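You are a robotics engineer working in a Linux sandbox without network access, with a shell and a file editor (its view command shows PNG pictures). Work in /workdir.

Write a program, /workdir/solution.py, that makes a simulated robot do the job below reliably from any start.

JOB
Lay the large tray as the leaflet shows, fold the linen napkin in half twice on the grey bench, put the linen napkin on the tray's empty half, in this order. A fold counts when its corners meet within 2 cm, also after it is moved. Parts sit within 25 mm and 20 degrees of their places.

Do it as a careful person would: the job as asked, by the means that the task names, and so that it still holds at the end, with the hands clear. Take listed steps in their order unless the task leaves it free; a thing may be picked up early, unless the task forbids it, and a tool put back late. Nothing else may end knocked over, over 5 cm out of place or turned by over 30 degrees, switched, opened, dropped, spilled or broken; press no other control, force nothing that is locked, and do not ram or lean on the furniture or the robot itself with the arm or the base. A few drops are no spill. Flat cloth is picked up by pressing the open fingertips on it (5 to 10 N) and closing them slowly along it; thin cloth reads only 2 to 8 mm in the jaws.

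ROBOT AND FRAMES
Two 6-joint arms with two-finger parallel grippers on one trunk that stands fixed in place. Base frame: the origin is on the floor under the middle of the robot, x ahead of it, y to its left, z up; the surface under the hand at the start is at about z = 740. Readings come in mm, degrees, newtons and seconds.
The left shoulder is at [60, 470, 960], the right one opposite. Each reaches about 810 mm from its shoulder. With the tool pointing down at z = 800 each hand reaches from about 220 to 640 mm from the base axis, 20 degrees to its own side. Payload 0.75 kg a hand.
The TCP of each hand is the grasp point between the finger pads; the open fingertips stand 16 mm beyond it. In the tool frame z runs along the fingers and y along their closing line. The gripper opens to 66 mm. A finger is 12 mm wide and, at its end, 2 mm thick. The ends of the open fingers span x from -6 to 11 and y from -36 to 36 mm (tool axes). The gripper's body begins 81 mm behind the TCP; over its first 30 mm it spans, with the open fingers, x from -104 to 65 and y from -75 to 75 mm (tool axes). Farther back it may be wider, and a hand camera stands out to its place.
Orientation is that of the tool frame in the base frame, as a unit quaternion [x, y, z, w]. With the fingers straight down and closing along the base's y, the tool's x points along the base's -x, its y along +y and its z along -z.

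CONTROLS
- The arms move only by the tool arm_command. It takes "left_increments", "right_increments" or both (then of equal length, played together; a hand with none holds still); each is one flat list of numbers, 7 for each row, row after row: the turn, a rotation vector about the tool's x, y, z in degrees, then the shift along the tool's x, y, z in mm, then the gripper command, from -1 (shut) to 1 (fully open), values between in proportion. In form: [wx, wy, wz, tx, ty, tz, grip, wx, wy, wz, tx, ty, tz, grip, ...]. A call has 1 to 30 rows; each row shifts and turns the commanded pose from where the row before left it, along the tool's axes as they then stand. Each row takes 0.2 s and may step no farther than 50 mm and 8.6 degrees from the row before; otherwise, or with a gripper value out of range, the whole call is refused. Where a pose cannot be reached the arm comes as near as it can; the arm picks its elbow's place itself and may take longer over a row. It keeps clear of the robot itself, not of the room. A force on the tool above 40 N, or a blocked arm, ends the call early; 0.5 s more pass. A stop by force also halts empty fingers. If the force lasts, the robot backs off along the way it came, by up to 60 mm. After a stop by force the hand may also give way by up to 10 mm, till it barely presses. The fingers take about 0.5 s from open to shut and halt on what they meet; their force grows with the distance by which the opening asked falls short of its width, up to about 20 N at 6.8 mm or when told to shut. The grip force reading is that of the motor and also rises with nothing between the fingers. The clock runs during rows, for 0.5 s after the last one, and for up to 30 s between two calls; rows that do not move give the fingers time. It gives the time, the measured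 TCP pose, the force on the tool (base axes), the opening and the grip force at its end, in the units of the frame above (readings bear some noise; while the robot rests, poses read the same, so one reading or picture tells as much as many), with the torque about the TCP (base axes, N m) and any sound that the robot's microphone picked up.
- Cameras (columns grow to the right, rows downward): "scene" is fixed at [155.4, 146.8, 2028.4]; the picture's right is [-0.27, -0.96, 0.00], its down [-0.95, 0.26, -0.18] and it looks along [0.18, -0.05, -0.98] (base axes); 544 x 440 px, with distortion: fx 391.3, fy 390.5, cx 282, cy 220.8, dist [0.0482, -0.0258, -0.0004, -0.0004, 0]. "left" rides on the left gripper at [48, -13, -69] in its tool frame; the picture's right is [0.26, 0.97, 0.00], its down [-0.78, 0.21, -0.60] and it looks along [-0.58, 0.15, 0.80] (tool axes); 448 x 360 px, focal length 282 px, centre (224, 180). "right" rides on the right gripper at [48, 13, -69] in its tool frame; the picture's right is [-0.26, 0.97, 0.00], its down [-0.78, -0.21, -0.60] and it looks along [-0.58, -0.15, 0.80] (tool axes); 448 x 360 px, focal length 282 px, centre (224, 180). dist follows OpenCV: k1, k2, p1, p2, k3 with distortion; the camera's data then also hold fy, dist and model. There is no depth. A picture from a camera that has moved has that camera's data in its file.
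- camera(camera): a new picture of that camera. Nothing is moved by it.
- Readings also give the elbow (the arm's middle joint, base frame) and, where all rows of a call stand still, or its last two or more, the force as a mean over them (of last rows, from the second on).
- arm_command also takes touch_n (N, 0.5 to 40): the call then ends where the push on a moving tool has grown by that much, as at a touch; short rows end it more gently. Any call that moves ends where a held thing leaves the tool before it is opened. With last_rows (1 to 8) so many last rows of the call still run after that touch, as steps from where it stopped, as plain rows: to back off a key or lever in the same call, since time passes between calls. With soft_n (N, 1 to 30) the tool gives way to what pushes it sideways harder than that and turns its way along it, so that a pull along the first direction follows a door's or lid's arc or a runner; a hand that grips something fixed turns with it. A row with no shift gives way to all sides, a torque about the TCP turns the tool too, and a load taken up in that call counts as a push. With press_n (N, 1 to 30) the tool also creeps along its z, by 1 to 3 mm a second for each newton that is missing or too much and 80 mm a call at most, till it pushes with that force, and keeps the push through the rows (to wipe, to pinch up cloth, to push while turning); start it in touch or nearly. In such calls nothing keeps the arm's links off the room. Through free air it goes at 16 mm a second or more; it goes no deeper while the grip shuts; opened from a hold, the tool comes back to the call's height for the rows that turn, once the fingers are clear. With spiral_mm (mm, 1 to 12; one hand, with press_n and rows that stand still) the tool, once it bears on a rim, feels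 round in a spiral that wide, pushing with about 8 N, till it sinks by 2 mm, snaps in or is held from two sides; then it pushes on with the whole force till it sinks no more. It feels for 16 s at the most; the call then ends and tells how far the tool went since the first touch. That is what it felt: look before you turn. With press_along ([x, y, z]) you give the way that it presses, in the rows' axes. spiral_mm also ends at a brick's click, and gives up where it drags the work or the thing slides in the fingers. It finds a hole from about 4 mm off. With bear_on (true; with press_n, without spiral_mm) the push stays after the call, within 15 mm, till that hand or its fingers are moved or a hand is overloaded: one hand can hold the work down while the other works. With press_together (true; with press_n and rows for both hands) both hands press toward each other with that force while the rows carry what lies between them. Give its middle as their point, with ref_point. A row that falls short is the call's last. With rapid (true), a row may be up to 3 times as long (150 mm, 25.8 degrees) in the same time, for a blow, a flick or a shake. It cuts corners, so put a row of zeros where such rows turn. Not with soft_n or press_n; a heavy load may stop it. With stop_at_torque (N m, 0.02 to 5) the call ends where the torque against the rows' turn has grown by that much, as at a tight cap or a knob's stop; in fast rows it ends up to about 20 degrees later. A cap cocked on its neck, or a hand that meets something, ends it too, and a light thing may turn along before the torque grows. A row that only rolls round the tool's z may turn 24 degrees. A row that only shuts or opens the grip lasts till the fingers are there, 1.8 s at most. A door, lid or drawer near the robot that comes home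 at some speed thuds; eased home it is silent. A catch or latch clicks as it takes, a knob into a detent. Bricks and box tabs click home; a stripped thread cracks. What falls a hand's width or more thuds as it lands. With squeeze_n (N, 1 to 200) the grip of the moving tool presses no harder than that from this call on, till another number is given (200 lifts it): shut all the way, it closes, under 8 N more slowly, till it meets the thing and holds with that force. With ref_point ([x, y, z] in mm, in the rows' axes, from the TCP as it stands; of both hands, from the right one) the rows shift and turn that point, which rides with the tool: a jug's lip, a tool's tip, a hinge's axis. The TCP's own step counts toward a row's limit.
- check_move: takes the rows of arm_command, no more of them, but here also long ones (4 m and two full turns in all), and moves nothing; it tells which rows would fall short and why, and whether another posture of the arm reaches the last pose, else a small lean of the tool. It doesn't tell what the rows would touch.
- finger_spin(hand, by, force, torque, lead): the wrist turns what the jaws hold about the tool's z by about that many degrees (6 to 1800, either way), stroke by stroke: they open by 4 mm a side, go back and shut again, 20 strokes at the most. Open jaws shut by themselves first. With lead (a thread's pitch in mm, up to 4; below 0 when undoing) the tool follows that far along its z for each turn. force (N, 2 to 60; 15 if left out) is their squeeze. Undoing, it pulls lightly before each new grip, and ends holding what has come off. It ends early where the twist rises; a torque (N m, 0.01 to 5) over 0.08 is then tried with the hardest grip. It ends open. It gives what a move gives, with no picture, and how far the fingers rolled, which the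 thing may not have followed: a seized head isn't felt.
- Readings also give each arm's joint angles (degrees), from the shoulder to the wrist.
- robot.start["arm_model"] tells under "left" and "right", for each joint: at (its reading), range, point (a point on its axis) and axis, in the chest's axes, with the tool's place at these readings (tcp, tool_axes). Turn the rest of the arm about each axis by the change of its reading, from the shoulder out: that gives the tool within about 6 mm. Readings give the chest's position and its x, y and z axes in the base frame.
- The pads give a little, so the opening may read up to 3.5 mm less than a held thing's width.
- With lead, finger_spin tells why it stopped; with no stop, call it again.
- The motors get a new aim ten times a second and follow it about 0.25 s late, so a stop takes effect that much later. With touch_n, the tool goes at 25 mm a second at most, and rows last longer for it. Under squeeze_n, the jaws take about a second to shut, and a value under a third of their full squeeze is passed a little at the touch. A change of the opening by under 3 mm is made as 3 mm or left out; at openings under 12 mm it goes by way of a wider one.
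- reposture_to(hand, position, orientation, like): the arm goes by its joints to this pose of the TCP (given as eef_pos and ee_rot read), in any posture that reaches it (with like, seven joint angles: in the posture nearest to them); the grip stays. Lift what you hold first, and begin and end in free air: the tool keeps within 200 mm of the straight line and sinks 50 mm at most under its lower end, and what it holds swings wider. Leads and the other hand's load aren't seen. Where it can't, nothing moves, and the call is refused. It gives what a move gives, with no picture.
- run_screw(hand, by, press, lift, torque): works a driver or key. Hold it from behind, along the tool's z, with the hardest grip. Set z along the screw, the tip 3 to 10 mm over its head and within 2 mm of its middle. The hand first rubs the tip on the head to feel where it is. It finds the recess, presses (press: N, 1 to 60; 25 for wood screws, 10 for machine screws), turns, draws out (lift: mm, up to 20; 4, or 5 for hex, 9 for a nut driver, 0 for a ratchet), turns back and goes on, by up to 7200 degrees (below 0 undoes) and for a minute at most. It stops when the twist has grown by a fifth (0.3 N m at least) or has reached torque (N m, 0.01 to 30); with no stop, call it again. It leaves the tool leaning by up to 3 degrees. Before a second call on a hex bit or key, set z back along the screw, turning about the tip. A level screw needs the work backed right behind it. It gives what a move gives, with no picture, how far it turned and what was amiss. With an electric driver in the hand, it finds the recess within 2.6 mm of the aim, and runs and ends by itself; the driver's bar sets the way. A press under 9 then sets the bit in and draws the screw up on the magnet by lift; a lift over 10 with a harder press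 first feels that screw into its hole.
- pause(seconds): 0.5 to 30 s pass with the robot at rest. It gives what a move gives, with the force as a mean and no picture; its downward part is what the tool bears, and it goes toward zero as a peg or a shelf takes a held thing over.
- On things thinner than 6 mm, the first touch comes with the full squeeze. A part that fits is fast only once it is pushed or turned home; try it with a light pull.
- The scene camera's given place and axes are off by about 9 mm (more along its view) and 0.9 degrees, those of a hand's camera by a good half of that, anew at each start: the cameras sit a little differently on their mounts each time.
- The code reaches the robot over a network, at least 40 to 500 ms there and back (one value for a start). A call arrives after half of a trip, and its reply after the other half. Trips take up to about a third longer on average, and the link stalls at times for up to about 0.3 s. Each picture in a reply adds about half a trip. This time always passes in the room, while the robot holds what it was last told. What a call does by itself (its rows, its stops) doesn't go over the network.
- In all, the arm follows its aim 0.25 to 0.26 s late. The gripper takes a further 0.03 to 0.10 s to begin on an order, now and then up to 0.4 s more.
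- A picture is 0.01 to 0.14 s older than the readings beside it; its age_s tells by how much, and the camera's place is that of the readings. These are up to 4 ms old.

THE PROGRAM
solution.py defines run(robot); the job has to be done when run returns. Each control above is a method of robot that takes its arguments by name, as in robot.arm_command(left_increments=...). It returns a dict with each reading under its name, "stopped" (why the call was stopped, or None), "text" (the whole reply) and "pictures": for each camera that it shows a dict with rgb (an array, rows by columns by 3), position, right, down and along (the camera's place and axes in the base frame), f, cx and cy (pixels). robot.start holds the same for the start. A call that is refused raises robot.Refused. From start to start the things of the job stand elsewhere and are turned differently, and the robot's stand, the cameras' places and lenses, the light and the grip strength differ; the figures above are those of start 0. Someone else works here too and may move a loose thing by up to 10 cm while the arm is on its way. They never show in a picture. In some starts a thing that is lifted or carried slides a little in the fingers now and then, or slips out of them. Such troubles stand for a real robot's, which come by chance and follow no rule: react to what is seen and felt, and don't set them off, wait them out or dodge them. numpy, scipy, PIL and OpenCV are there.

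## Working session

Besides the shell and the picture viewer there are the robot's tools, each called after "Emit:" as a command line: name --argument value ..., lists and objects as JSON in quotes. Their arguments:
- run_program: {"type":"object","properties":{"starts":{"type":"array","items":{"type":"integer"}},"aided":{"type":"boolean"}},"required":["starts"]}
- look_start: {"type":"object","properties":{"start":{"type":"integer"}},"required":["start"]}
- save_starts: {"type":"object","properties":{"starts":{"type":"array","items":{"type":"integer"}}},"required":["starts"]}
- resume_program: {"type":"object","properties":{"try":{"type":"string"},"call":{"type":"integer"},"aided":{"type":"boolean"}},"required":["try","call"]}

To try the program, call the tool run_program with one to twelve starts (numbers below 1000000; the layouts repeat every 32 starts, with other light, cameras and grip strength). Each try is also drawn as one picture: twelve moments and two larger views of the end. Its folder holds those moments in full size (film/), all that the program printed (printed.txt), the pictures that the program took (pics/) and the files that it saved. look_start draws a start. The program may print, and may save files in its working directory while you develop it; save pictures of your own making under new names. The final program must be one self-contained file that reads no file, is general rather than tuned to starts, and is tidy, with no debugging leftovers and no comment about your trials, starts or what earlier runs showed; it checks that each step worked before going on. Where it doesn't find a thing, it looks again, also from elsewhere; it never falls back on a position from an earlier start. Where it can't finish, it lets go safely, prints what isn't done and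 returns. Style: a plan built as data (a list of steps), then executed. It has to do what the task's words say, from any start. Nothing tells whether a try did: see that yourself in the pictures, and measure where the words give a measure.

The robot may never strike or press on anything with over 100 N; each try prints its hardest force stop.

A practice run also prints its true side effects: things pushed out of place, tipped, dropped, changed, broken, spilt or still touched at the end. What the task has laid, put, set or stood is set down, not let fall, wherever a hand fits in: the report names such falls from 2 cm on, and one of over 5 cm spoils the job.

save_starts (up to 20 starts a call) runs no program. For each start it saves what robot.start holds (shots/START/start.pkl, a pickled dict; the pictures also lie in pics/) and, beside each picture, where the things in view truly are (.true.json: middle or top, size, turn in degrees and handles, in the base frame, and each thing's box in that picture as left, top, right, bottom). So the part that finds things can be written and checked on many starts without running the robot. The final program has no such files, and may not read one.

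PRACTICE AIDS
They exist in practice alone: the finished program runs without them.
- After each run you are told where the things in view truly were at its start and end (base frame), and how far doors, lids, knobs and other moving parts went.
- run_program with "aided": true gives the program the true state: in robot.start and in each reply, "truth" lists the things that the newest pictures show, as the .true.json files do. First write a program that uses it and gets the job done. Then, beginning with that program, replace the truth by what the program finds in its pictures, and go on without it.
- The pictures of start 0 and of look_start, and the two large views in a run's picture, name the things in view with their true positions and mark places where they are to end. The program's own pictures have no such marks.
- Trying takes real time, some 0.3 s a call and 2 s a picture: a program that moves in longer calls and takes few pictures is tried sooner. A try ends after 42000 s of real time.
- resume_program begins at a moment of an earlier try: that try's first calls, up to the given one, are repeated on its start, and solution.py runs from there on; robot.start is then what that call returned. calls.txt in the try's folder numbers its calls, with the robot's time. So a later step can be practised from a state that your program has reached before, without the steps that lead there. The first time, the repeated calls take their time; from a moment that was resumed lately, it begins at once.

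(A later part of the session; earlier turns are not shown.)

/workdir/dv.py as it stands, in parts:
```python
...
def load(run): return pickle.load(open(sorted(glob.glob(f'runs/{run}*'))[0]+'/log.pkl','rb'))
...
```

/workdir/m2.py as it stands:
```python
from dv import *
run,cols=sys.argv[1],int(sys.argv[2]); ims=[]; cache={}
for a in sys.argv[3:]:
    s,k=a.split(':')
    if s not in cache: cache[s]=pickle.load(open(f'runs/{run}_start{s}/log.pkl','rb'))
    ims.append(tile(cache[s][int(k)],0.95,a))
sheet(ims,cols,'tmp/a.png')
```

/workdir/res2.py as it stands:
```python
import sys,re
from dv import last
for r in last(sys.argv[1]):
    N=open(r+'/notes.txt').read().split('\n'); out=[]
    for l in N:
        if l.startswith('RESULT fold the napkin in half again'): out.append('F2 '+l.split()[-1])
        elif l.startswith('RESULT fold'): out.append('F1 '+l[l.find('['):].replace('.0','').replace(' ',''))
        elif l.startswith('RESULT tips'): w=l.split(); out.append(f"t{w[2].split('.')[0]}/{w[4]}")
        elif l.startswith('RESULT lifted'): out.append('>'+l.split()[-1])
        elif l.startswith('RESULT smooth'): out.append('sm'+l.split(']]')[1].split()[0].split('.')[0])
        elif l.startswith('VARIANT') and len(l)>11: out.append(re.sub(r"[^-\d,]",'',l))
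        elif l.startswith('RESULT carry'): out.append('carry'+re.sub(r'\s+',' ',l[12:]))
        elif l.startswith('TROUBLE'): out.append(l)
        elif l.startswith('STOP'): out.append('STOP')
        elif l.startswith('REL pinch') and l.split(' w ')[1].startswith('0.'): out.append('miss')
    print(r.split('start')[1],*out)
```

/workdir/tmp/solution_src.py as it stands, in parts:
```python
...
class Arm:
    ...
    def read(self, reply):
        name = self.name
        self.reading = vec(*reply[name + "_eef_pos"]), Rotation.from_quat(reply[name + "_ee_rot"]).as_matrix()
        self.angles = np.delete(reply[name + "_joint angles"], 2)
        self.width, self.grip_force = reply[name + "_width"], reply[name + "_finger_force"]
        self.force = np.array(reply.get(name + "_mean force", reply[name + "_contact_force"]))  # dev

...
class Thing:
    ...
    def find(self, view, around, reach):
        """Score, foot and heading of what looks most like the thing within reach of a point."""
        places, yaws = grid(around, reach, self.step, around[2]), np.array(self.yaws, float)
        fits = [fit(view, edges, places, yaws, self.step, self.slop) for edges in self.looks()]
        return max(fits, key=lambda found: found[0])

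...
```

Emit:
run_program --starts '[1428,1429,1430,1431,1432,1433,1434,1435,1436,1437,1438,1439]' --aided true

```text
start 1428: the program ran to its end; ended at 558 s after 262 calls; force stops 0; side effects: none; picture: runs/106_start1428/film.png
truly, at the start (base frame, mm): green saucer middle [433.0, 304.0, 751.0], turned -156.0 degrees; green cup middle [638.0, 226.0, 771.0], turned 146.0 degrees; sugar sachet middle [619.0, -240.0, 781.0], turned -83.0 degrees; linen napkin middle [450.0, -50.0, 740.0], its own corners [[305.0, 85.0, 740.0], [315.0, -195.0, 740.0], [595.0, -185.0, 740.0], [585.0, 95.0, 740.0]], 100% lying open; grey bench top [610.0, -150.0, 740.0], turned -90.0 degrees; tray's empty half top [440.0, -332.0, 748.0], turned -90.0 degrees; microwave power dial middle [600.0, 827.0, 1104.0], turned to 180.0 degrees (shut 0.0, open 180.0); microwave timer dial middle [600.0, 827.0, 1007.0], turned to 0.0 degrees (shut 0.0, open 300.0)
truly, at the end (base frame, mm): green saucer middle [471.0, -504.0, 759.0], turned -146.0 degrees; green cup middle [457.0, -500.0, 786.0], turned 180.0 degrees; sugar sachet middle [356.0, -501.0, 750.0], turned 2.0 degrees; linen napkin middle [437.0, -344.0, 751.0], its own corners [[372.0, -280.0, 748.0], [374.0, -301.0, 751.0], [376.0, -293.0, 750.0], [367.0, -284.0, 748.0]], 19% lying open; grey bench top [610.0, -150.0, 740.0], turned -90.0 degrees; tray's empty half top [440.0, -332.0, 748.0], turned -90.0 degrees; large wooden tray middle [440.0, -415.0, 748.0], turned -90.0 degrees
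truly, parts that move: microwave power dial turns from 0 (shut) to 180 (open) degrees: 180 at the start, 180 to 180 on the way, 180 at the end; microwave timer dial turns from 0 (shut) to 300 (open) degrees: 0 at the start, 0 to 0 on the way, 0 at the end

start 1429: the program ran to its end; ended at 616 s after 303 calls; force stops 0; side effects: none; picture: runs/106_start1429/film.png
truly, at the start (base frame, mm): green saucer middle [400.0, 292.0, 751.0], turned -94.0 degrees; green cup middle [619.0, 289.0, 771.0], turned 80.0 degrees; sugar sachet middle [678.0, -173.0, 781.0], turned -88.0 degrees; linen napkin middle [497.0, -9.0, 740.0], its own corners [[351.0, 124.0, 740.0], [364.0, -155.0, 740.0], [643.0, -142.0, 740.0], [630.0, 137.0, 740.0]], 100% lying open; grey bench top [660.0, -100.0, 740.0], turned -90.0 degrees; tray's empty half top [490.0, -282.0, 748.0], turned -90.0 degrees; microwave timer dial middle [650.0, 876.0, 1007.0], turned to 0.0 degrees (shut 0.0, open 300.0)
truly, at the end (base frame, mm): green saucer middle [527.0, -447.0, 759.0], turned -93.0 degrees; green cup middle [511.0, -453.0, 786.0], turned -174.0 degrees; sugar sachet middle [413.0, -455.0, 750.0], turned 0.0 degrees; linen napkin middle [492.0, -273.0, 752.0], its own corners [[450.0, -206.0, 748.0], [452.0, -213.0, 750.0], [450.0, -204.0, 748.0], [442.0, -210.0, 749.0]], 17% lying open; grey bench top [660.0, -100.0, 740.0], turned -90.0 degrees; tray's empty half top [490.0, -282.0, 748.0], turned -90.0 degrees; large wooden tray middle [490.0, -365.0, 748.0], turned -90.0 degrees
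truly, parts that move: microwave timer dial turns from 0 (shut) to 300 (open) degrees: 0 at the start, 0 to 0 on the way, 0 at the end

start 1430: the program ran to its end; ended at 551 s after 265 calls; force stops 0; side effects: none; picture: runs/106_start1430/film.png
truly, at the start (base frame, mm): green saucer middle [376.0, 236.0, 751.0], turned -69.0 degrees; green cup middle [605.0, 142.0, 771.0], turned -85.0 degrees; sugar sachet middle [582.0, -224.0, 781.0], turned -99.0 degrees; linen napkin middle [374.0, -39.0, 740.0], its own corners [[220.0, 86.0, 740.0], [249.0, -193.0, 740.0], [528.0, -163.0, 740.0], [499.0, 115.0, 740.0]], 100% lying open; grey bench top [560.0, -150.0, 740.0], turned -90.0 degrees; tray's empty half top [390.0, -332.0, 748.0], turned -90.0 degrees; sugar holder middle [582.0, -224.0, 752.0], turned -99.0 degrees; large wooden tray middle [390.0, -415.0, 748.0], turned -90.0 degrees
truly, at the end (base frame, mm): green saucer middle [424.0, -495.0, 759.0], turned -68.0 degrees; green cup middle [412.0, -495.0, 787.0], turned -176.0 degrees; sugar sachet middle [307.0, -500.0, 750.0], turned -180.0 degrees; linen napkin middle [394.0, -332.0, 751.0], its own corners [[358.0, -252.0, 749.0], [359.0, -251.0, 751.0], [350.0, -250.0, 752.0], [358.0, -257.0, 750.0]], 19% lying open; grey bench top [560.0, -150.0, 740.0], turned -90.0 degrees; tray's empty half top [390.0, -332.0, 748.0], turned -90.0 degrees; large wooden tray middle [390.0, -415.0, 748.0], turned -90.0 degrees

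start 1431: the program ran to its end; ended at 566 s after 246 calls; force stops 0; side effects: none; picture: runs/106_start1431/film.png
truly, at the start (base frame, mm): green saucer middle [341.0, 288.0, 751.0], turned 15.0 degrees; green cup middle [693.0, 246.0, 771.0], turned -141.0 degrees; sugar sachet middle [593.0, -271.0, 781.0], turned -123.0 degrees; linen napkin middle [426.0, 23.0, 740.0], its own corners [[280.0, 157.0, 740.0], [292.0, -122.0, 740.0], [572.0, -111.0, 740.0], [560.0, 169.0, 740.0]], 100% lying open; grey bench top [560.0, -100.0, 740.0], turned -90.0 degrees; tray's empty half top [390.0, -282.0, 748.0], turned -90.0 degrees; microwave timer dial middle [550.0, 877.0, 1007.0], turned to 0.0 degrees (shut 0.0, open 300.0); microwave power dial middle [550.0, 877.0, 1104.0], turned to 180.0 degrees (shut 0.0, open 180.0); large wooden tray middle [390.0, -365.0, 748.0], turned -90.0 degrees; sugar holder middle [593.0, -271.0, 752.0], turned -123.0 degrees
truly, at the end (base frame, mm): green saucer middle [426.0, -446.0, 759.0], turned 14.0 degrees; green cup middle [418.0, -445.0, 787.0], turned 169.0 degrees; sugar sachet middle [309.0, -448.0, 750.0], turned 180.0 degrees; linen napkin middle [393.0, -287.0, 752.0], its own corners [[354.0, -215.0, 748.0], [348.0, -215.0, 750.0], [346.0, -202.0, 750.0], [357.0, -209.0, 749.0]], 18% lying open; grey bench top [560.0, -100.0, 740.0], turned -90.0 degrees; large wooden tray middle [390.0, -365.0, 748.0], turned -90.0 degrees
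truly, parts that move: microwave timer dial turns from 0 (shut) to 300 (open) degrees: 0 at the start, 0 to 0 on the way, 0 at the end; microwave power dial turns from 0 (shut) to 180 (open) degrees: 180 at the start, 180 to 180 on the way, 180 at the end

start 1432: the program ran to its end; ended at 517 s after 236 calls; force stops 0; side effects: none; picture: runs/106_start1432/film.png
truly, at the start (base frame, mm): green saucer middle [365.0, 395.0, 751.0], turned 162.0 degrees; green cup middle [672.0, 205.0, 771.0], turned 24.0 degrees; sugar sachet middle [567.0, -121.0, 781.0], turned -83.0 degrees; linen napkin middle [400.0, 100.0, 740.0], its own corners [[255.0, 235.0, 740.0], [265.0, -45.0, 740.0], [545.0, -35.0, 740.0], [535.0, 245.0, 740.0]], 100% lying open; grey bench top [560.0, 0.0, 740.0], turned -90.0 degrees; tray's empty half top [390.0, -182.0, 748.0], turned -90.0 degrees; large wooden tray middle [390.0, -265.0, 748.0], turned -90.0 degrees; microwave timer dial middle [550.0, 977.0, 1007.0], turned to 0.0 degrees (shut 0.0, open 300.0); microwave power dial middle [550.0, 977.0, 1104.0], turned to 180.0 degrees (shut 0.0, open 180.0); sugar holder middle [567.0, -121.0, 752.0], turned -83.0 degrees; leaflet middle [707.0, -208.0, 873.0], turned -90.0 degrees
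truly, at the end (base frame, mm): green saucer middle [428.0, -354.0, 759.0], turned 162.0 degrees; green cup middle [420.0, -358.0, 787.0], turned -172.0 degrees; sugar sachet middle [308.0, -349.0, 750.0], turned -1.0 degrees; linen napkin middle [389.0, -196.0, 751.0], its own corners [[322.0, -135.0, 748.0], [325.0, -136.0, 751.0], [326.0, -130.0, 752.0], [321.0, -141.0, 749.0]], 19% lying open; grey bench top [560.0, 0.0, 740.0], turned -90.0 degrees; large wooden tray middle [390.0, -265.0, 748.0], turned -90.0 degrees
truly, parts that move: microwave timer dial turns from 0 (shut) to 300 (open) degrees: 0 at the start, 0 to 0 on the way, 0 at the end; microwave power dial turns from 0 (shut) to 180 (open) degrees: 180 at the start, 180 to 180 on the way, 180 at the end

start 1433: the program ran to its end; ended at 560 s after 240 calls; force stops 0; side effects: none; picture: runs/106_start1433/film.png
truly, at the start (base frame, mm): green saucer middle [378.0, 326.0, 751.0], turned 154.0 degrees; green cup middle [580.0, 347.0, 771.0], turned -50.0 degrees; sugar sachet middle [618.0, -240.0, 781.0], turned -82.0 degrees; linen napkin middle [491.0, 11.0, 740.0], its own corners [[333.0, 131.0, 740.0], [371.0, -147.0, 740.0], [649.0, -109.0, 740.0], [611.0, 169.0, 740.0]], 100% lying open; grey bench top [610.0, -100.0, 740.0], turned -90.0 degrees; tray's empty half top [440.0, -282.0, 748.0], turned -90.0 degrees; brass finial middle [450.0, -1090.0, 775.0], turned -90.0 degrees
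truly, at the end (base frame, mm): green saucer middle [477.0, -448.0, 759.0], turned 154.0 degrees; green cup middle [465.0, -445.0, 786.0], turned 175.0 degrees; sugar sachet middle [361.0, -452.0, 750.0], turned 180.0 degrees; linen napkin middle [436.0, -283.0, 752.0], its own corners [[397.0, -207.0, 748.0], [396.0, -206.0, 753.0], [394.0, -198.0, 748.0], [391.0, -211.0, 749.0]], 19% lying open; grey bench top [610.0, -100.0, 740.0], turned -90.0 degrees; tray's empty half top [440.0, -282.0, 748.0], turned -90.0 degrees; large wooden tray middle [440.0, -365.0, 748.0], turned -90.0 degrees

start 1434: the program ran to its end; ended at 558 s after 264 calls; force stops 0; side effects: none; picture: runs/106_start1434/film.png
truly, at the start (base frame, mm): green saucer middle [342.0, 343.0, 751.0], turned 70.0 degrees; green cup middle [569.0, 315.0, 771.0], turned 39.0 degrees; sugar sachet middle [619.0, -193.0, 781.0], turned -100.0 degrees; linen napkin middle [423.0, 3.0, 740.0], its own corners [[277.0, 137.0, 740.0], [289.0, -143.0, 740.0], [569.0, -131.0, 740.0], [557.0, 149.0, 740.0]], 100% lying open; grey bench top [560.0, -100.0, 740.0], turned -90.0 degrees; tray's empty half top [390.0, -282.0, 748.0], turned -90.0 degrees; large wooden tray middle [390.0, -365.0, 748.0], turned -90.0 degrees; sugar holder middle [619.0, -193.0, 752.0], turned -100.0 degrees; leaflet middle [790.0, -316.0, 873.0], turned -83.0 degrees
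truly, at the end (base frame, mm): green saucer middle [424.0, -449.0, 759.0], turned 73.0 degrees; green cup middle [411.0, -453.0, 786.0], turned -175.0 degrees; sugar sachet middle [307.0, -449.0, 750.0], turned -1.0 degrees; linen napkin middle [389.0, -286.0, 752.0], its own corners [[343.0, -217.0, 748.0], [346.0, -219.0, 750.0], [338.0, -216.0, 749.0], [351.0, -215.0, 749.0]], 18% lying open; grey bench top [560.0, -100.0, 740.0], turned -90.0 degrees; tray's empty half top [390.0, -282.0, 748.0], turned -90.0 degrees; large wooden tray middle [390.0, -365.0, 748.0], turned -90.0 degrees

start 1435: the program ran to its end; ended at 464 s after 204 calls; force stops 0; side effects: none; picture: runs/106_start1435/film.png
truly, at the start (base frame, mm): green saucer middle [482.0, 217.0, 751.0], turned -161.0 degrees; green cup middle [692.0, 196.0, 771.0], turned -48.0 degrees; sugar sachet middle [638.0, -384.0, 781.0], turned -101.0 degrees; linen napkin middle [450.0, -100.0, 740.0], its own corners [[305.0, 35.0, 740.0], [315.0, -245.0, 740.0], [595.0, -235.0, 740.0], [585.0, 45.0, 740.0]], 100% lying open; grey bench top [610.0, -200.0, 740.0], turned -90.0 degrees; tray's empty half top [440.0, -382.0, 748.0], turned -90.0 degrees; microwave timer dial middle [600.0, 777.0, 1007.0], turned to 0.0 degrees (shut 0.0, open 300.0); large wooden tray middle [440.0, -465.0, 748.0], turned -90.0 degrees; sugar holder middle [638.0, -384.0, 752.0], turned -101.0 degrees
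truly, at the end (base frame, mm): green saucer middle [477.0, -549.0, 759.0], turned -162.0 degrees; green cup middle [461.0, -553.0, 786.0], turned 177.0 degrees; sugar sachet middle [360.0, -550.0, 750.0], turned -180.0 degrees; linen napkin middle [415.0, -93.0, 745.0], its own corners [[437.0, 34.0, 740.0], [351.0, -225.0, 742.0], [350.0, -234.0, 742.0], [447.0, 21.0, 740.0]], 31% lying open; grey bench top [610.0, -200.0, 740.0], turned -90.0 degrees; tray's empty half top [440.0, -382.0, 748.0], turned -90.0 degrees; large wooden tray middle [440.0, -465.0, 748.0], turned -90.0 degrees
truly, parts that move: microwave timer dial turns from 0 (shut) to 300 (open) degrees: 0 at the start, 0 to 0 on the way, 0 at the end
Could not fold the napkin in half: the napkin cannot be made out anywhere.
Not done: fold the napkin in half; fold the napkin in half again; make the napkin's corners meet; put the napkin on the tray's empty half; make the napkin's corners meet on the tray; see that the tray is still laid.

start 1436: the program ran to its end; ended at 464 s after 219 calls; force stops 0; side effects: none; picture: runs/106_start1436/film.png
truly, at the start (base frame, mm): green saucer middle [328.0, 126.0, 751.0], turned -98.0 degrees; green cup middle [603.0, 158.0, 771.0], turned -79.0 degrees; sugar sachet middle [577.0, -363.0, 781.0], turned -101.0 degrees; linen napkin middle [380.0, -147.0, 740.0], its own corners [[217.0, -34.0, 740.0], [267.0, -310.0, 740.0], [543.0, -260.0, 740.0], [493.0, 16.0, 740.0]], 100% lying open; grey bench top [560.0, -250.0, 740.0], turned -90.0 degrees; tray's empty half top [390.0, -432.0, 748.0], turned -90.0 degrees; large wooden tray middle [390.0, -515.0, 748.0], turned -90.0 degrees; sugar holder middle [577.0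, -363.0, 752.0], turned -101.0 degrees
truly, at the end (base frame, mm): green saucer middle [427.0, -600.0, 759.0], turned -127.0 degrees; green cup middle [416.0, -601.0, 787.0], turned -174.0 degrees; sugar sachet middle [309.0, -599.0, 750.0], turned -1.0 degrees; linen napkin middle [392.0, -442.0, 752.0], its own corners [[333.0, -376.0, 748.0], [331.0, -384.0, 752.0], [329.0, -376.0, 752.0], [332.0, -383.0, 751.0]], 18% lying open; grey bench top [560.0, -250.0, 740.0], turned -90.0 degrees; tray's empty half top [390.0, -432.0, 748.0], turned -90.0 degrees; large wooden tray middle [390.0, -515.0, 748.0], turned -90.0 degrees

start 1437: the program ran to its end; ended at 631 s after 331 calls; force stops 0; side effects: none; picture: runs/106_start1437/film.png
truly, at the start (base frame, mm): green saucer middle [389.0, 297.0, 751.0], turned -164.0 degrees; green cup middle [696.0, 301.0, 771.0], turned -11.0 degrees; sugar sachet middle [626.0, -126.0, 781.0], turned -81.0 degrees; linen napkin middle [450.0, 50.0, 740.0], its own corners [[305.0, 185.0, 740.0], [315.0, -95.0, 740.0], [595.0, -85.0, 740.0], [585.0, 195.0, 740.0]], 100% lying open; grey bench top [610.0, -50.0, 740.0], turned -90.0 degrees; tray's empty half top [440.0, -232.0, 748.0], turned -90.0 degrees; large wooden tray middle [440.0, -315.0, 748.0], turned -90.0 degrees; sugar holder middle [626.0, -126.0, 752.0], turned -81.0 degrees; leaflet middle [808.0, -225.0, 873.0], turned -103.0 degrees
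truly, at the end (base frame, mm): green saucer middle [479.0, -400.0, 759.0], turned -168.0 degrees; green cup middle [464.0, -401.0, 786.0], turned 177.0 degrees; sugar sachet middle [362.0, -396.0, 750.0], turned -1.0 degrees; linen napkin middle [439.0, -237.0, 753.0], its own corners [[389.0, -178.0, 748.0], [399.0, -167.0, 748.0], [393.0, -178.0, 749.0], [386.0, -182.0, 749.0]], 16% lying open; grey bench top [610.0, -50.0, 740.0], turned -90.0 degrees; tray's empty half top [441.0, -231.0, 748.0], turned -90.0 degrees; large wooden tray middle [441.0, -314.0, 748.0], turned -90.0 degrees
The napkin's corners are not seen to meet.

start 1438: the program ran to its end; ended at 509 s after 236 calls; force stops 0; side effects: none; picture: runs/106_start1438/film.png
truly, at the start (base frame, mm): green saucer middle [427.0, 341.0, 751.0], turned -86.0 degrees; green cup middle [699.0, 207.0, 771.0], turned -133.0 degrees; sugar sachet middle [628.0, -217.0, 781.0], turned -108.0 degrees; linen napkin middle [392.0, 39.0, 740.0], its own corners [[250.0, 177.0, 740.0], [254.0, -103.0, 740.0], [534.0, -99.0, 740.0], [530.0, 181.0, 740.0]], 100% lying open; grey bench top [610.0, -50.0, 740.0], turned -90.0 degrees; tray's empty half top [440.0, -232.0, 748.0], turned -90.0 degrees; brass finial middle [400.0, -1040.0, 775.0], turned -90.0 degrees; dark post middle [400.0, -1090.0, 830.0], turned -90.0 degrees; brass finial middle [450.0, -1040.0, 775.0], turned -90.0 degrees
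truly, at the end (base frame, mm): green saucer middle [476.0, -399.0, 759.0], turned -83.0 degrees; green cup middle [464.0, -395.0, 786.0], turned 170.0 degrees; sugar sachet middle [359.0, -398.0, 750.0], turned -179.0 degrees; linen napkin middle [446.0, -235.0, 752.0], its own corners [[391.0, -168.0, 748.0], [389.0, -172.0, 752.0], [380.0, -174.0, 753.0], [391.0, -175.0, 749.0]], 17% lying open; grey bench top [610.0, -50.0, 740.0], turned -90.0 degrees; tray's empty half top [440.0, -232.0, 748.0], turned -90.0 degrees; large wooden tray middle [440.0, -315.0, 748.0], turned -90.0 degrees

start 1439: the program ran to its end; ended at 544 s after 263 calls; force stops 0; side effects: none; picture: runs/106_start1439/film.png
truly, at the start (base frame, mm): green saucer middle [371.0, 301.0, 751.0], turned 179.0 degrees; green cup middle [647.0, 220.0, 771.0], turned -91.0 degrees; sugar sachet middle [625.0, -353.0, 781.0], turned -64.0 degrees; linen napkin middle [490.0, -47.0, 740.0], its own corners [[343.0, 85.0, 740.0], [358.0, -194.0, 740.0], [637.0, -179.0, 740.0], [622.0, 100.0, 740.0]], 100% lying open; grey bench top [610.0, -150.0, 740.0], turned -90.0 degrees; tray's empty half top [440.0, -332.0, 748.0], turned -90.0 degrees; microwave timer dial middle [600.0, 827.0, 1007.0], turned to 0.0 degrees (shut 0.0, open 300.0)
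truly, at the end (base frame, mm): green saucer middle [480.0, -497.0, 759.0], turned 178.0 degrees; green cup middle [469.0, -496.0, 787.0], turned -177.0 degrees; sugar sachet middle [359.0, -500.0, 750.0], turned 0.0 degrees; linen napkin middle [436.0, -340.0, 752.0], its own corners [[385.0, -272.0, 748.0], [395.0, -273.0, 764.0], [391.0, -270.0, 765.0], [385.0, -278.0, 758.0]], 18% lying open; grey bench top [610.0, -150.0, 740.0], turned -90.0 degrees; tray's empty half top [440.0, -332.0, 748.0], turned -90.0 degrees; large wooden tray middle [440.0, -415.0, 748.0], turned -90.0 degrees
truly, parts that move: microwave timer dial turns from 0 (shut) to 300 (open) degrees: 0 at the start, 0 to 0 on the way, 0 at the end
```

```bash
cd /workdir && python3 res2.py 106; echo; grep -n -E "^pic|napkin (pinch|laid|seen)|RESULT|REL |plan fold|as seen|STOP|lean|tilts|above|^corners|see napkin" runs/106_start1435/notes.txt | awk '/lay the sugar/{f=1} f' | head -70 | cut -c1-220
```

```text
1428 1 F1 [8,11,11,8] F2 23 t21/23 >19 t15/18 carry [-14.7 -17.1 0. ] -0.13 t17/21 >pat t17/21
1429 1 F1 [7,9,9,7] F2 18 t18/18 >17 t5/20 carry [-5.3 2.8 0. ] -12.09 t17/14 >pat t19/15 >10 t14/10
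1430 1 F1 [1,3,3,1] F2 10 t10/10 carry [-4.4 -1.7 0. ] -19.65 t10/11 >pat t10/11
1431 1 F1 [14,11,11,14] F2 14 t13/14 carry [-1.6 -1.9 0. ] -16.89 t13/15 >pat t13/15
1432 1 F1 [3,4,4,3] F2 16 t16/16 carry [ -5.2 -14.7 0. ] -1.08 t9/13 >pat t8/12
1433 1 F1 [7,9,9,7] F2 13 t11/13 carry [-9.5 -1.5 0. ] -18.67 t9/14 >pat t9/13
1434 1 F1 [7,5,5,7] F2 23 t23/23 >11 t8/11 carry [-6.6 -4.9 0. ] -11.6 t9/13 >pat t14/13
1435 1 STOP TROUBLE fold the napkin in half the napkin cannot be made out anywhere
1436 1 F1 [1,10,10,1] F2 13 t12/13 carry [ -5.2 -14.9 0. ] -5.03 t7/9 >pat t7/9
1437 1 F1 [2,1,1,2] F2 30 t28/30 >21 t26/23 >20 t24/22 >16 t22/19 >11 t23/20 carry [-8.3 -8.6 0. ] -13.44 t24/23 >18 t16/20
1438 1 F1 [5,4,4,5] F2 14 t16/14 carry [-2.5 -7.1 0. ] -6.21 t15/13 >pat t14/13
1439 1 F1 [4,2,2,4] F2 29 t30/29 >7 t6/7 carry [ -8.2 -10.3 0. ] -7.89 t15/21 >pat t13/19

176:RESULT lay the sugar sachet in front of the saucer 339.6 
177:pic 50 right locate napkin None
178:see napkin 0.68 [450.1 -94.  740. ] 2.06
179:corners [[586.2, 50.1], [305.6, 38.6], [318.3, -241.1], [597.5, -230.2]] [15 14 14 17]
181:  napkin seen [[305, 35, 740], [315, -245, 740], [595, -235, 740], [585, 45, 740]] 740.0 1.0 [[305, 35], [315, -245], [595, -235], [585, 45]]
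182:plan fold [451.5 -95.6 740. ] 92.3 to [440.  60. 740.] 15.0 [  8.  -4.  30. -20.] [20. 20. 30. 20.] ease 4.0 run 185.0 half 123.9
183:pic 51 left hover napkin None
184:as seen [-0.7 -0.6  0. ] 44 60
185:pic 52 right hover napkin None
186:as seen [-1.  1.  0.] 33 60
187:above [-1.1  0.3  4. ] [2.6 0.9 4.6]
188:tilts [-0.08, -0.2]
189:REL pinch l level 0.1 -0.1 shift -0.4 -1.1 z 0.1 F 13 w 1.5 None
190:REL pinch r level -0.2 -0.1 shift -0.1 0.0 z 0.1 F 18 w 1.8 None
191:pic 53 left pinch None
192:pic 54 right pinch None
193:  napkin pinch [[335, 37, 740], [344, -243, 740], [564, -238, 740], [558, 42, 740]] 755.0 0.81 [[335, 37], [344, -243], [564, -238], [558, 42]]
194:REL eased 1.5 1.8
195:REL raised 1.5 1.8
196:STOP 382.1 stopped in row 30 (left hand): the held thing left the tool; the commanded pose is now the measured one [('left', [512.0, 239.0, 874.0], [5.0, -2.0, 0.0]), ('right', [293.0, 131.0, 872.0], [-3.0, -7.0, -1.
197:REL up 0.0 1.8 stopped in row 30 (left hand): the held thing left the tool; the commanded pose is now the measured one
198:pic 55 right locate napkin None
199:see napkin 0.36 [ 511.6 -110.5  740. ] -14.19
200:pic 56 right locate napkin None
201:see napkin 0.32 [ 508.6 -112.   740. ] -14.82
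202:pic 57 right locate napkin None
203:see napkin 0.29 [ 512.3 -115.7  740. ] -14.19
204:pic 58 scene locate napkin None
205:see napkin 0.5 [381.  312.2 740. ] 0.18
206:corners [[557.4, 452.9], [242.2, 451.6], [242.2, 178.5], [500.5, 175.0]] [20 20  0  2]
207:pic 59 left locate napkin None
208:see napkin 0.36 [379.5 314.5 740. ] 0.18
209:pic 60 left locate napkin None
210:see napkin 0.41 [378.  309.2 740. ] 0.18
211:pic 61 left locate napkin None
212:see napkin 0.15 [388.5 202.  740. ] 3.93
213:pic 62 right locate napkin None
214:see napkin 0.37 [ 513.  -111.8  740. ] -14.82
215:pic 63 right locate napkin None
216:see napkin 0.19 [ 644.2 -378.8  748. ] -3.25
217:pic 64 right locate napkin None
218:see napkin 0.41 [ 868.  -296.2  740. ] 9.56
219:pic 65 left locate napkin None
220:see napkin 0.22 [ 857.5 -242.2  740. ] 9.25
221:pic 66 left locate napkin None
222:see napkin 0.09 [784.8 264.8 740. ] -39.82
223:pic 67 left locate napkin None
224:see napkin 0.47 [380.2 310.5 740. ] 0.18
226:pic 68 scene final None
```

```bash
cd /workdir && python3 - <<'E'
import glob,re
n=0
for f in sorted(glob.glob('runs/*/notes.txt')):
    run=f.split('/')[1]
    if int(run[:3])<39: continue
    N=open(f).read().split('\n'); ups=[l for l in N if l.startswith('REL up')]
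    n+=len(ups)
    for i,l in enumerate(N):
        if l.startswith(('REL up','REL laid','REL drawn','REL raised')):
            w=l.split()[2:4]
            if '0.0' in w or 'left the tool' in l or '0.1' in w:
                p=[x for x in N[:i] if x.startswith(('plan fold','option taken'))][-1]
                sl=sum('left the tool' in x for x in N if x.startswith('STOP'))
                print(run,l[:70],'|',re.sub(r'\s+',' ',p)[10:130],'slips',sl)
print(n)
m=k=0
for f in sorted(glob.glob('runs/*/notes.txt')):
    t=open(f).read()
    if 'RESULT lay the sugar' in t:
        m+=1; pre=t[:t.index('RESULT lay the sugar')]
        k+= 'left the tool' in pre
print(m,k)
E
```

```text
078_start1209 REL raised 0.0 2.0 | [492.8 4.9 740. ] 99.92 to [440. 40. 740.] 15.0 [ -4. -4. 30. -30.] [12. 12. 30. 30.] ease 7.73 run 185.0 half 124.0 slips 1
106_start1435 REL up 0.0 1.8 stopped in row 30 (left hand): the held thing left the  | [451.5 -95.6 740. ] 92.3 to [440. 60. 740.] 15.0 [ 8. -4. 30. -20.] [20. 20. 30. 20.] ease 4.0 run 185.0 half 123.9 slips 1
367
212 16
```

```bash
cd /workdir && python3 m2.py 106 4 1435:53 1435:54 1435:55 1435:68 $(python3 - <<'E'
import pickle
for s,n in (('1428',4),('1437',8)):
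    L=pickle.load(open(f'/workdir/runs/106_start{s}/log.pkl','rb'))
    print(*[f'{s}:{i}' for i,l in enumerate(L) if l['tag']=='tips'][:n])
E
)
```

```text
(no output)
```

View /workdir/tmp/a.png

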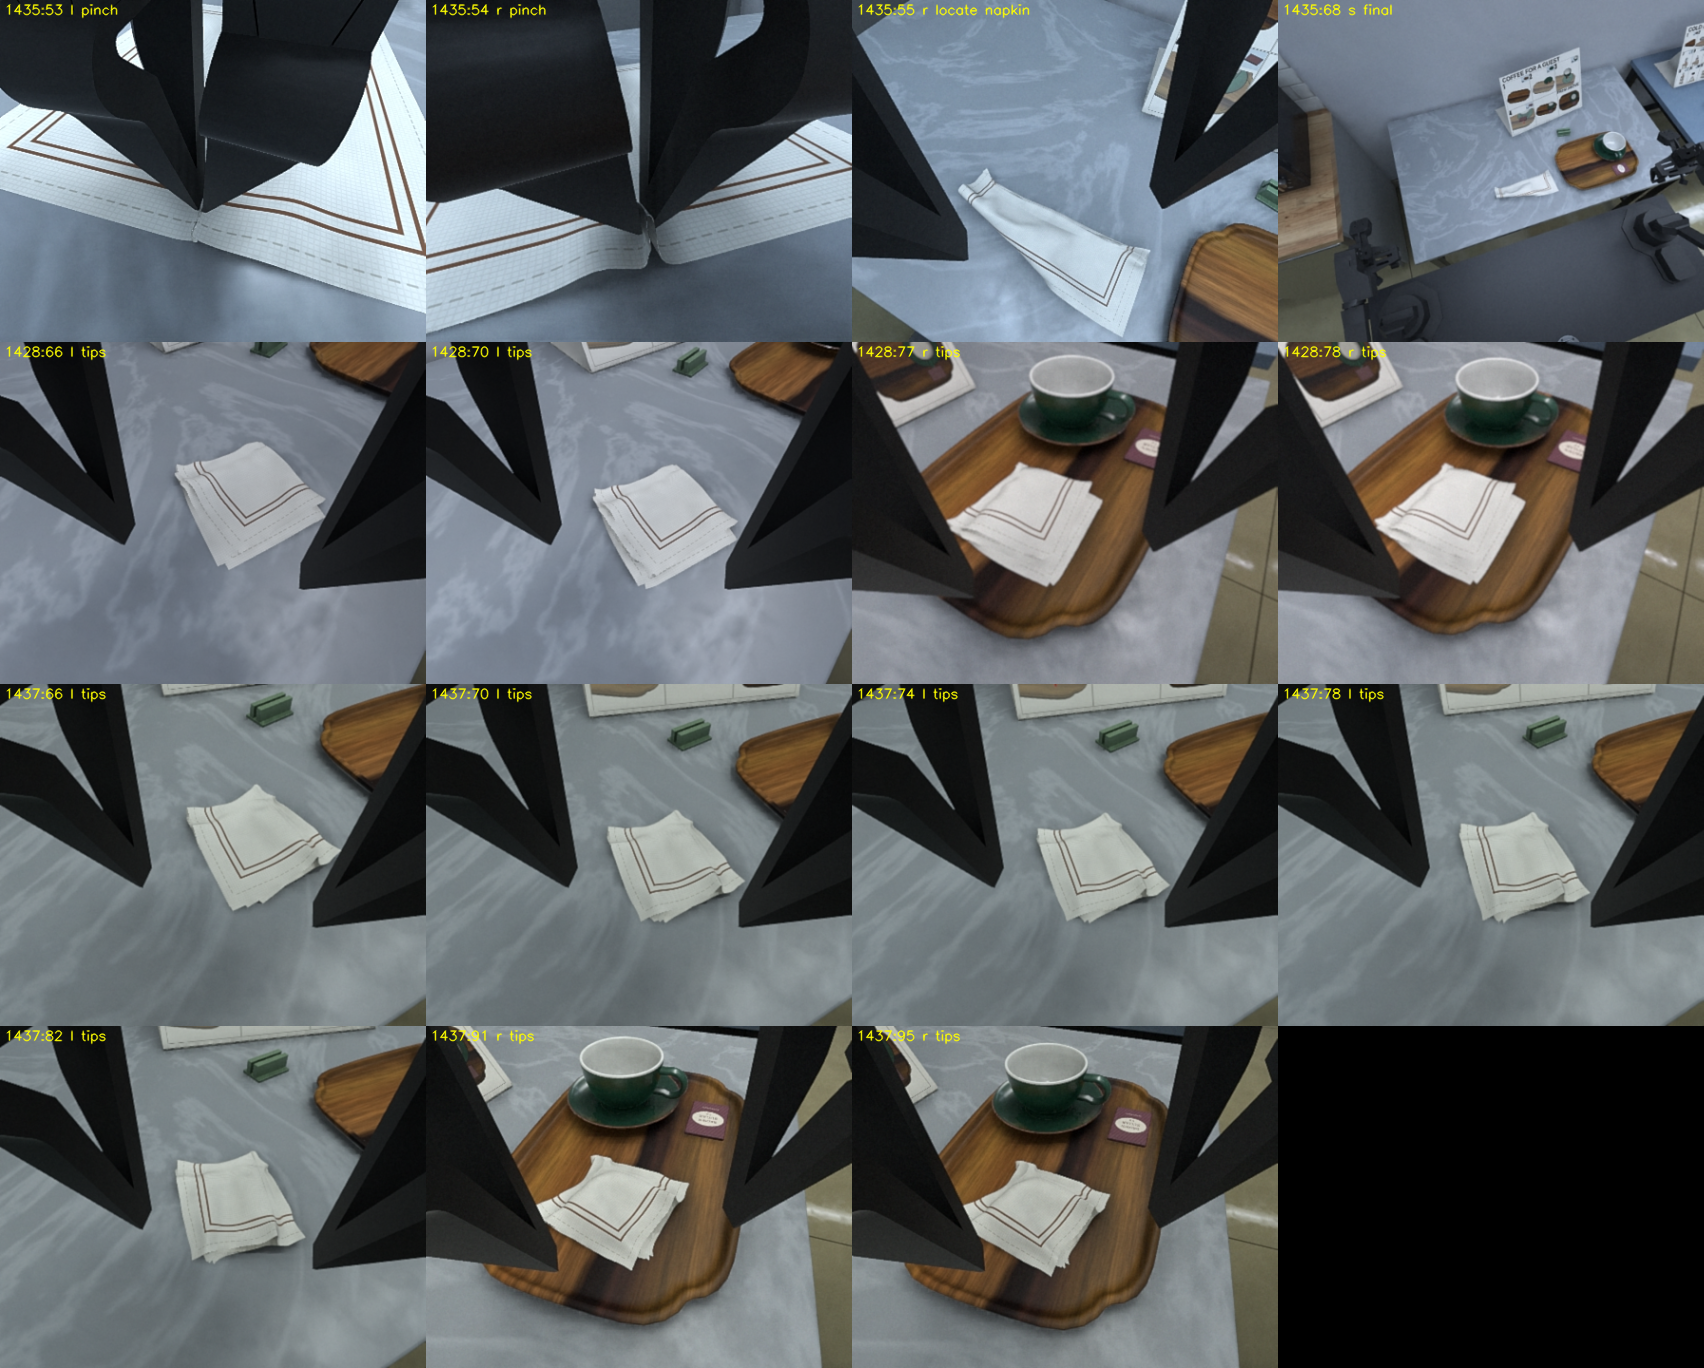

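```bash
cd /workdir; python3 - <<'E'
import glob,re,collections,numpy as np
C=collections.defaultdict(list)
for f in sorted(glob.glob('runs/*/notes.txt')):
    run=f.split('/')[1]
    if int(run[:3])<46: continue
    N=open(f).read().split('\n')
    p=[i for i,l in enumerate(N) if l.startswith('plan fold') and float(l.split()[-1])>100]
    if not p: continue
    i=p[-1]; m=re.findall(r'\[([^\]]*)\]',N[i]); 
    try: tl=[[float(x) for x in a.split()] for a in m[2:4]]
    except: continue
    w=[l for l in N[i:] if l.startswith('REL pinch')][:2]
    up=[l for l in N[i:] if l.startswith('REL up')][:1]
    r=[l for l in N[i:] if l.startswith('RESULT fold the napkin in half ') and 'again' not in l]
    if len(w)<2: continue
    for k in (0,1):
        ww=float(w[k].split(' w ')[1].split()[0])
        C[k,tl[k][0]].append(ww)
        if ww<1.7: print(run,'LR'[k],ww,tl[k],up[0][7:15] if up else '',r[0][r[0].find('['):] if r else '', w[k][12:])
for k in sorted(C): print(k,len(C[k]),np.percentile(C[k],[0,10,50,90,100]))
E
```

```text
046_start288 L 1.6 [8.0, -30.0, 10.0] 1.6 1.6  [6.0, 13.0, 13.0, 6.0] level 0.0 0.3 shift 0.4 1.2 z 0.2 F 18 w 1.6 None
046_start296 L 1.6 [8.0, -30.0, 10.0] 1.6 1.6  [4.0, 6.0, 6.0, 4.0] level 0.2 0.3 shift -0.3 1.0 z 0.8 F 18 w 1.6 None
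053_start321 R 1.6 [12.0, 30.0, 30.0] 1.6 1.6  [2.0, 9.0, 9.0, 2.0] level -0.0 0.2 shift -0.2 1.2 z 0.5 F 18 w 1.6 None
053_start324 R 1.6 [0.0, -30.0, -20.0] 2.0 1.6  [6.0, 4.0, 4.0, 6.0] level -0.0 0.1 shift 0.4 2.2 z 0.2 F 16 w 1.6 None
053_start327 R 1.6 [0.0, -30.0, -20.0] 1.6 1.6  [14.0, 9.0, 9.0, 14.0] level -0.2 -0.1 shift 0.1 -0.3 z -0.8 F 13 w 1.6 None
053_start333 R 1.5 [0.0, -30.0, -20.0] 1.7 1.5  [2.0, 3.0, 3.0, 2.0] level -0.0 -0.0 shift -1.4 0.3 z 0.1 F 15 w 1.5 None
059_start389 L 1.6 [-4.0, 30.0, -30.0] 1.6 1.6  [15.0, 14.0, 14.0, 15.0] level 0.1 -0.0 shift 0.3 -0.6 z -0.2 F 18 w 1.6 None
059_start389 R 1.6 [12.0, 30.0, 20.0] 1.6 1.6  [15.0, 14.0, 14.0, 15.0] level 0.2 0.2 shift 0.9 0.9 z 1.3 F 17 w 1.6 None
059_start393 L 1.6 [-4.0, 30.0, -30.0] 1.6 1.6  [16.0, 17.0, 17.0, 16.0] level 0.2 0.2 shift 0.5 0.4 z -0.4 F 15 w 1.6 None
064_start425 L 1.6 [-4.0, 30.0, -30.0] 1.8 1.8  [3.0, 5.0, 5.0, 3.0] level 0.0 -0.2 shift 0.6 0.7 z -0.5 F 11 w 1.6 None
064_start429 R 1.5 [0.0, -30.0, -20.0] 1.5 1.5  [6.0, 3.0, 3.0, 6.0] level -0.0 -0.2 shift 0.6 -0.0 z 0.2 F 16 w 1.5 None
068_start501 R 1.5 [12.0, 12.0, 40.0, 30.0] 1.5 1.5  [2.0, 5.0, 5.0, 2.0] level 0.2 -0.3 shift 1.3 0.6 z 1.1 F 16 w 1.5 None
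068_start533 L 1.6 [-4.0, -4.0, 20.0, -30.0] 1.6 2.0  [15.0, 11.0, 11.0, 15.0] level -0.1 0.1 shift 1.1 1.3 z -0.2 F 16 w 1.6 None
068_start594 L 1.6 [-4.0, -4.0, 10.0, -30.0] 1.6 2.0  [6.0, 2.0, 2.0, 6.0] level 0.2 0.2 shift 1.4 -0.0 z -0.5 F 9 w 1.6 None
070_start1010 L 1.6 [-4.0, -4.0, 10.0, -30.0] 1.4 1.0  [5.0, 6.0, 6.0, 5.0] level 0.2 0.3 shift 0.6 -0.9 z -0.5 F 18 w 1.6 None
070_start1010 R 1.4 [28.0, 28.0, 30.0, 20.0] 1.4 1.0  [5.0, 6.0, 6.0, 5.0] level 0.0 0.0 shift 0.9 0.2 z 1.7 F 17 w 1.4 None
070_start1042 L 1.6 [-4.0, -4.0, 20.0, -30.0] 1.6 1.7  [2.0, 2.0, 2.0, 2.0] level -0.1 -0.2 shift 0.4 -0.7 z -0.5 F 8 w 1.6 None
070_start1045 L 1.6 [-4.0, -4.0, 20.0, -30.0] 1.6 1.6  [2.0, 4.0, 4.0, 2.0] level 0.1 0.1 shift -0.0 -1.3 z -0.8 F 8 w 1.6 None
070_start1045 R 1.6 [12.0, 12.0, 40.0, 30.0] 1.6 1.6  [2.0, 4.0, 4.0, 2.0] level 0.1 -0.0 shift 0.4 -0.2 z 0.9 F 18 w 1.6 None
070_start1074 R 1.6 [32.0, 12.0, 40.0, 30.0] 1.8 1.6  [12.0, 9.0, 9.0, 12.0] level 0.0 -0.4 shift -0.4 -0.1 z 1.2 F 18 w 1.6 None
078_start1202 L 1.6 [-4.0, -4.0, 10.0, -30.0] 1.6 2.2  [5.0, 2.0, 2.0, 5.0] level 0.1 -0.1 shift 0.3 -0.6 z -0.4 F 14 w 1.6 None
078_start1209 L 1.5 [-4.0, -4.0, 30.0, -30.0] 1.8 2.0  [57.0, 24.0, 24.0, 57.0] level 0.1 -0.0 shift 0.9 1.7 z 0.4 F 10 w 1.5 None
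078_start1211 L 1.6 [8.0, 8.0, -30.0, 10.0] 1.6 1.6  [2.0, 5.0, 5.0, 2.0] level -0.2 -0.0 shift -1.2 -0.7 z -0.4 F 19 w 1.6 None
078_start1211 R 1.6 [0.0, 0.0, -30.0, -20.0] 1.6 1.6  [2.0, 5.0, 5.0, 2.0] level -0.1 0.1 shift 0.9 1.0 z -0.3 F 11 w 1.6 None
080_start1213 L 1.6 [-4.0, -4.0, 30.0, -30.0] 1.6 1.6  [9.0, 9.0, 9.0, 9.0] level 0.1 0.1 shift 0.9 1.1 z 0.4 F 19 w 1.6 None
080_start1213 R 1.6 [12.0, 12.0, 30.0, 20.0] 1.6 1.6  [9.0, 9.0, 9.0, 9.0] level 0.1 -0.3 shift 1.8 2.0 z 1.6 F 17 w 1.6 None
080_start1214 L 1.6 [-4.0, -4.0, 30.0, -30.0] 1.6 1.6  [1.0, 6.0, 6.0, 1.0] level -0.1 0.1 shift -0.7 0.6 z -0.2 F 19 w 1.6 None
080_start1214 R 1.6 [12.0, 12.0, 30.0, 30.0] 1.6 1.6  [1.0, 6.0, 6.0, 1.0] level 0.2 0.2 shift 0.2 -0.7 z 0.5 F 18 w 1.6 None
080_start1215 L 1.6 [4.0, 4.0, 30.0, -30.0] 1.6 1.6  [1.0, 8.0, 8.0, 1.0] level -0.1 -0.4 shift 0.1 -0.0 z 0.6 F 18 w 1.6 None
080_start1215 R 1.6 [12.0, 12.0, 30.0, 30.0] 1.6 1.6  [1.0, 8.0, 8.0, 1.0] level -0.1 -0.3 shift 1.6 1.0 z 1.4 F 16 w 1.6 None
080_start1216 L 1.6 [-4.0, -4.0, 30.0, -30.0] 1.6 1.9  [8.0, 2.0, 2.0, 8.0] level 0.1 -0.1 shift 1.3 2.0 z -0.2 F 15 w 1.6 None
080_start1217 L 1.5 [-4.0, -4.0, 30.0, -30.0] 1.5 2.3  [17.0, 11.0, 11.0, 17.0] level 0.0 0.1 shift 0.9 0.5 z -0.7 F 13 w 1.5 None
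080_start1221 L 1.6 [-4.0, -4.0, 30.0, -30.0] 1.6 1.6  [7.0, 7.0, 7.0, 7.0] level -0.1 0.3 shift 0.2 1.4 z 0.8 F 19 w 1.6 None
080_start1221 R 1.6 [12.0, 12.0, 30.0, 20.0] 1.6 1.6  [7.0, 7.0, 7.0, 7.0] level 0.0 0.0 shift 1.9 1.0 z 0.5 F 15 w 1.6 None
081_start1225 L 1.5 [-4.0, -4.0, 30.0, -30.0] 1.5 1.5  [5.0, 3.0, 3.0, 5.0] level -0.1 -0.1 shift 1.1 1.5 z 0.2 F 15 w 1.5 None
081_start1227 L 1.6 [-4.0, -4.0, 30.0, -30.0] 1.6 1.8  [3.0, 6.0, 6.0, 3.0] level 0.1 -0.1 shift 0.8 1.2 z 0.7 F 13 w 1.6 None
081_start1228 R 1.5 [0.0, 0.0, -30.0, -20.0] 1.7 1.5  [2.0, 5.0, 5.0, 2.0] level 0.2 0.2 shift 1.7 0.4 z 1.0 F 17 w 1.5 None
081_start1231 L 0.0 [-4.0, -4.0, 30.0, -30.0] 1.6 1.6  [41.0, 21.0, 21.0, 41.0] level 0.0 0.1 shift -0.2 1.3 z -0.4 F 15 w 0.0 None
081_start1231 R 1.6 [12.0, 12.0, 30.0, 20.0] 1.6 1.6  [41.0, 21.0, 21.0, 41.0] level -0.0 -0.0 shift 1.3 -0.3 z 0.1 F 13 w 1.6 None
084_start1295 L 1.6 [8.0, 8.0, 30.0, -30.0] 1.6 1.8  [14.0, 39.0, 39.0, 14.0] level 0.2 0.1 shift 0.7 1.5 z 0.4 F 16 w 1.6 None
084_start1295 R 0.0 [12.0, 12.0, 30.0, 30.0] 1.6 1.8  [14.0, 39.0, 39.0, 14.0] level -0.0 0.1 shift 0.4 1.0 z 0.6 F 17 w 0.0 None
084_start1298 R 1.6 [28.0, 28.0, 30.0, 20.0] 1.6 1.6  [2.0, 3.0, 3.0, 2.0] level 0.2 -0.1 shift 1.8 -0.3 z 1.4 F 13 w 1.6 None
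105_start1419 L 1.6 [8.0, 8.0, 30.0, -30.0] 1.6 1.6  [5.0, 4.0, 4.0, 5.0] level 0.1 0.3 shift 0.4 -0.4 z 0.6 F 19 w 1.6 None
105_start1419 R 1.6 [12.0, 12.0, 30.0, 30.0] 1.6 1.6  [5.0, 4.0, 4.0, 5.0] level 0.1 -0.3 shift 0.8 -0.7 z 0.0 F 17 w 1.6 None
105_start1421 L 1.6 [8.0, 4.0, 30.0, -30.0] 1.6 1.6  [6.0, 5.0, 5.0, 6.0] level -0.0 -0.2 shift 0.6 0.9 z 0.7 F 18 w 1.6 None
105_start1421 R 1.6 [20.0, 20.0, 30.0, 20.0] 1.6 1.6  [6.0, 5.0, 5.0, 6.0] level 0.2 -0.0 shift 2.5 2.9 z 1.7 F 18 w 1.6 None
106_start1429 L 1.6 [8.0, -4.0, 20.0, -30.0] 1.6 1.6  [7.0, 9.0, 9.0, 7.0] level -0.1 -0.0 shift 1.1 0.3 z 0.6 F 18 w 1.6 None
106_start1429 R 1.6 [12.0, 12.0, 40.0, 30.0] 1.6 1.6  [7.0, 9.0, 9.0, 7.0] level 0.0 -0.2 shift 2.0 0.6 z 1.0 F 13 w 1.6 None
106_start1431 L 1.6 [8.0, 8.0, 30.0, -30.0] 1.6 1.6  [14.0, 11.0, 11.0, 14.0] level -0.0 0.1 shift -0.2 1.0 z 0.2 F 18 w 1.6 None
106_start1435 L 1.5 [8.0, -4.0, 30.0, -20.0] 0.0 1.8   level 0.1 -0.1 shift -0.4 -1.1 z 0.1 F 13 w 1.5 None
(0, -4.0) 65 [0.   1.6  1.8  2.56 3.4 ]
(0, 0.0) 1 [3.9 3.9 3.9 3.9 3.9]
(0, 4.0) 12 [1.6  1.7  2.05 3.63 4.9 ]
(0, 8.0) 51 [1.5 1.6 1.8 2.4 4.2]
(0, 12.0) 4 [1.8  1.83 1.95 2.7  3.  ]
(0, 16.0) 7 [1.7  1.76 2.2  2.44 2.5 ]
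(1, -4.0) 1 [3.4 3.4 3.4 3.4 3.4]
(1, 0.0) 24 [1.5  1.53 2.1  3.   4.  ]
(1, 12.0) 82 [0.  1.6 2.  2.9 4.2]
(1, 16.0) 1 [1.7 1.7 1.7 1.7 1.7]
(1, 20.0) 20 [1.6  1.7  2.   2.82 3.4 ]
(1, 24.0) 1 [3.8 3.8 3.8 3.8 3.8]
(1, 28.0) 10 [1.4  1.58 1.9  2.52 2.7 ]
(1, 32.0) 1 [1.6 1.6 1.6 1.6 1.6]
```

```bash
cd /workdir && for r in 078 080 081 084; do python3 res2.py $r | sed -e 's/F1 \[[^]]*\]//' -e 's/carry[^t]*/| /' | grep '>' ; done
```

```text
1200  F2 14 t14/14 | t21/24 >18 t5/16
1201  F2 26 t22/26 >13 t10/13 | t10/14
1202  F2 29 t29/29 >9 t16/12 >6 t16/7 | t11/8
1203  F2 13 t7/13 | t20/18 >20 t10/9
1204  F2 31 t31/31 >12 t12/13 | t10/11
1207  F2 17 t15/17 >10 t6/10 | t25/20 >11 t10/10
1208 STOP  F2 22 t25/22 >11 t4/12 | t6/11
1209 STOP  F2 73 t18/73 >68 t11/68 | t63/64 >40 t42/43 >40 t37/44 >38 t34/41 >28 t27/33
1210  F2 17 t20/17 >16 t15/13 | t16/14
1212  F2 21 t23/21 >7 t11/7 | t19/19 >15 t16/15
1215  F2 16 t18/16 >12 t12/11 | t15/15
1216  F2 22 t20/22 >14 t8/14 | t11/15
1219  F2 15 t17/15 >8 t8/8 | t6/9
1222  F2 24 t26/24 >10 t13/10 | t12/11
1228  F2 25 t27/25 >9 t8/10 | t13/16
1229  F2 27 t28/27 >14 t11/14 | t7/12
1231 miss  F2 67 t26/67 >56 t24/60 >53 t24/54 >52 t12/55 | t15/67
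1232  F2 17 t18/17 >6 t8/7 | t5/8
1234  F2 26 t28/26 >11 t14/12 | t15/14
1237  F2 17 t17/17 >4 t3/4 | t7/7
1251  F2 14 t17/14 >12 t10/5 | t14/10
1284  F2 19 t25/19 >16 t14/16 | t16/18 >12 t11/13
1289  F2 14 t16/14 >9 t8/9 | t6/10
1295 miss  F2 37 t37/37 >14 t16/12 >10 t12/11 | t19/16 >8 t10/9
1305  F2 25 t27/25 >12 t8/9 | t11/15
1307  F2 39 t41/39 >19 t18/19 >17 t18/17 >15 t62/14 >20 t37/27 | t43/27 >23 t59/26 >25 t48/25 >26 t50/25 >26 t47/25
```

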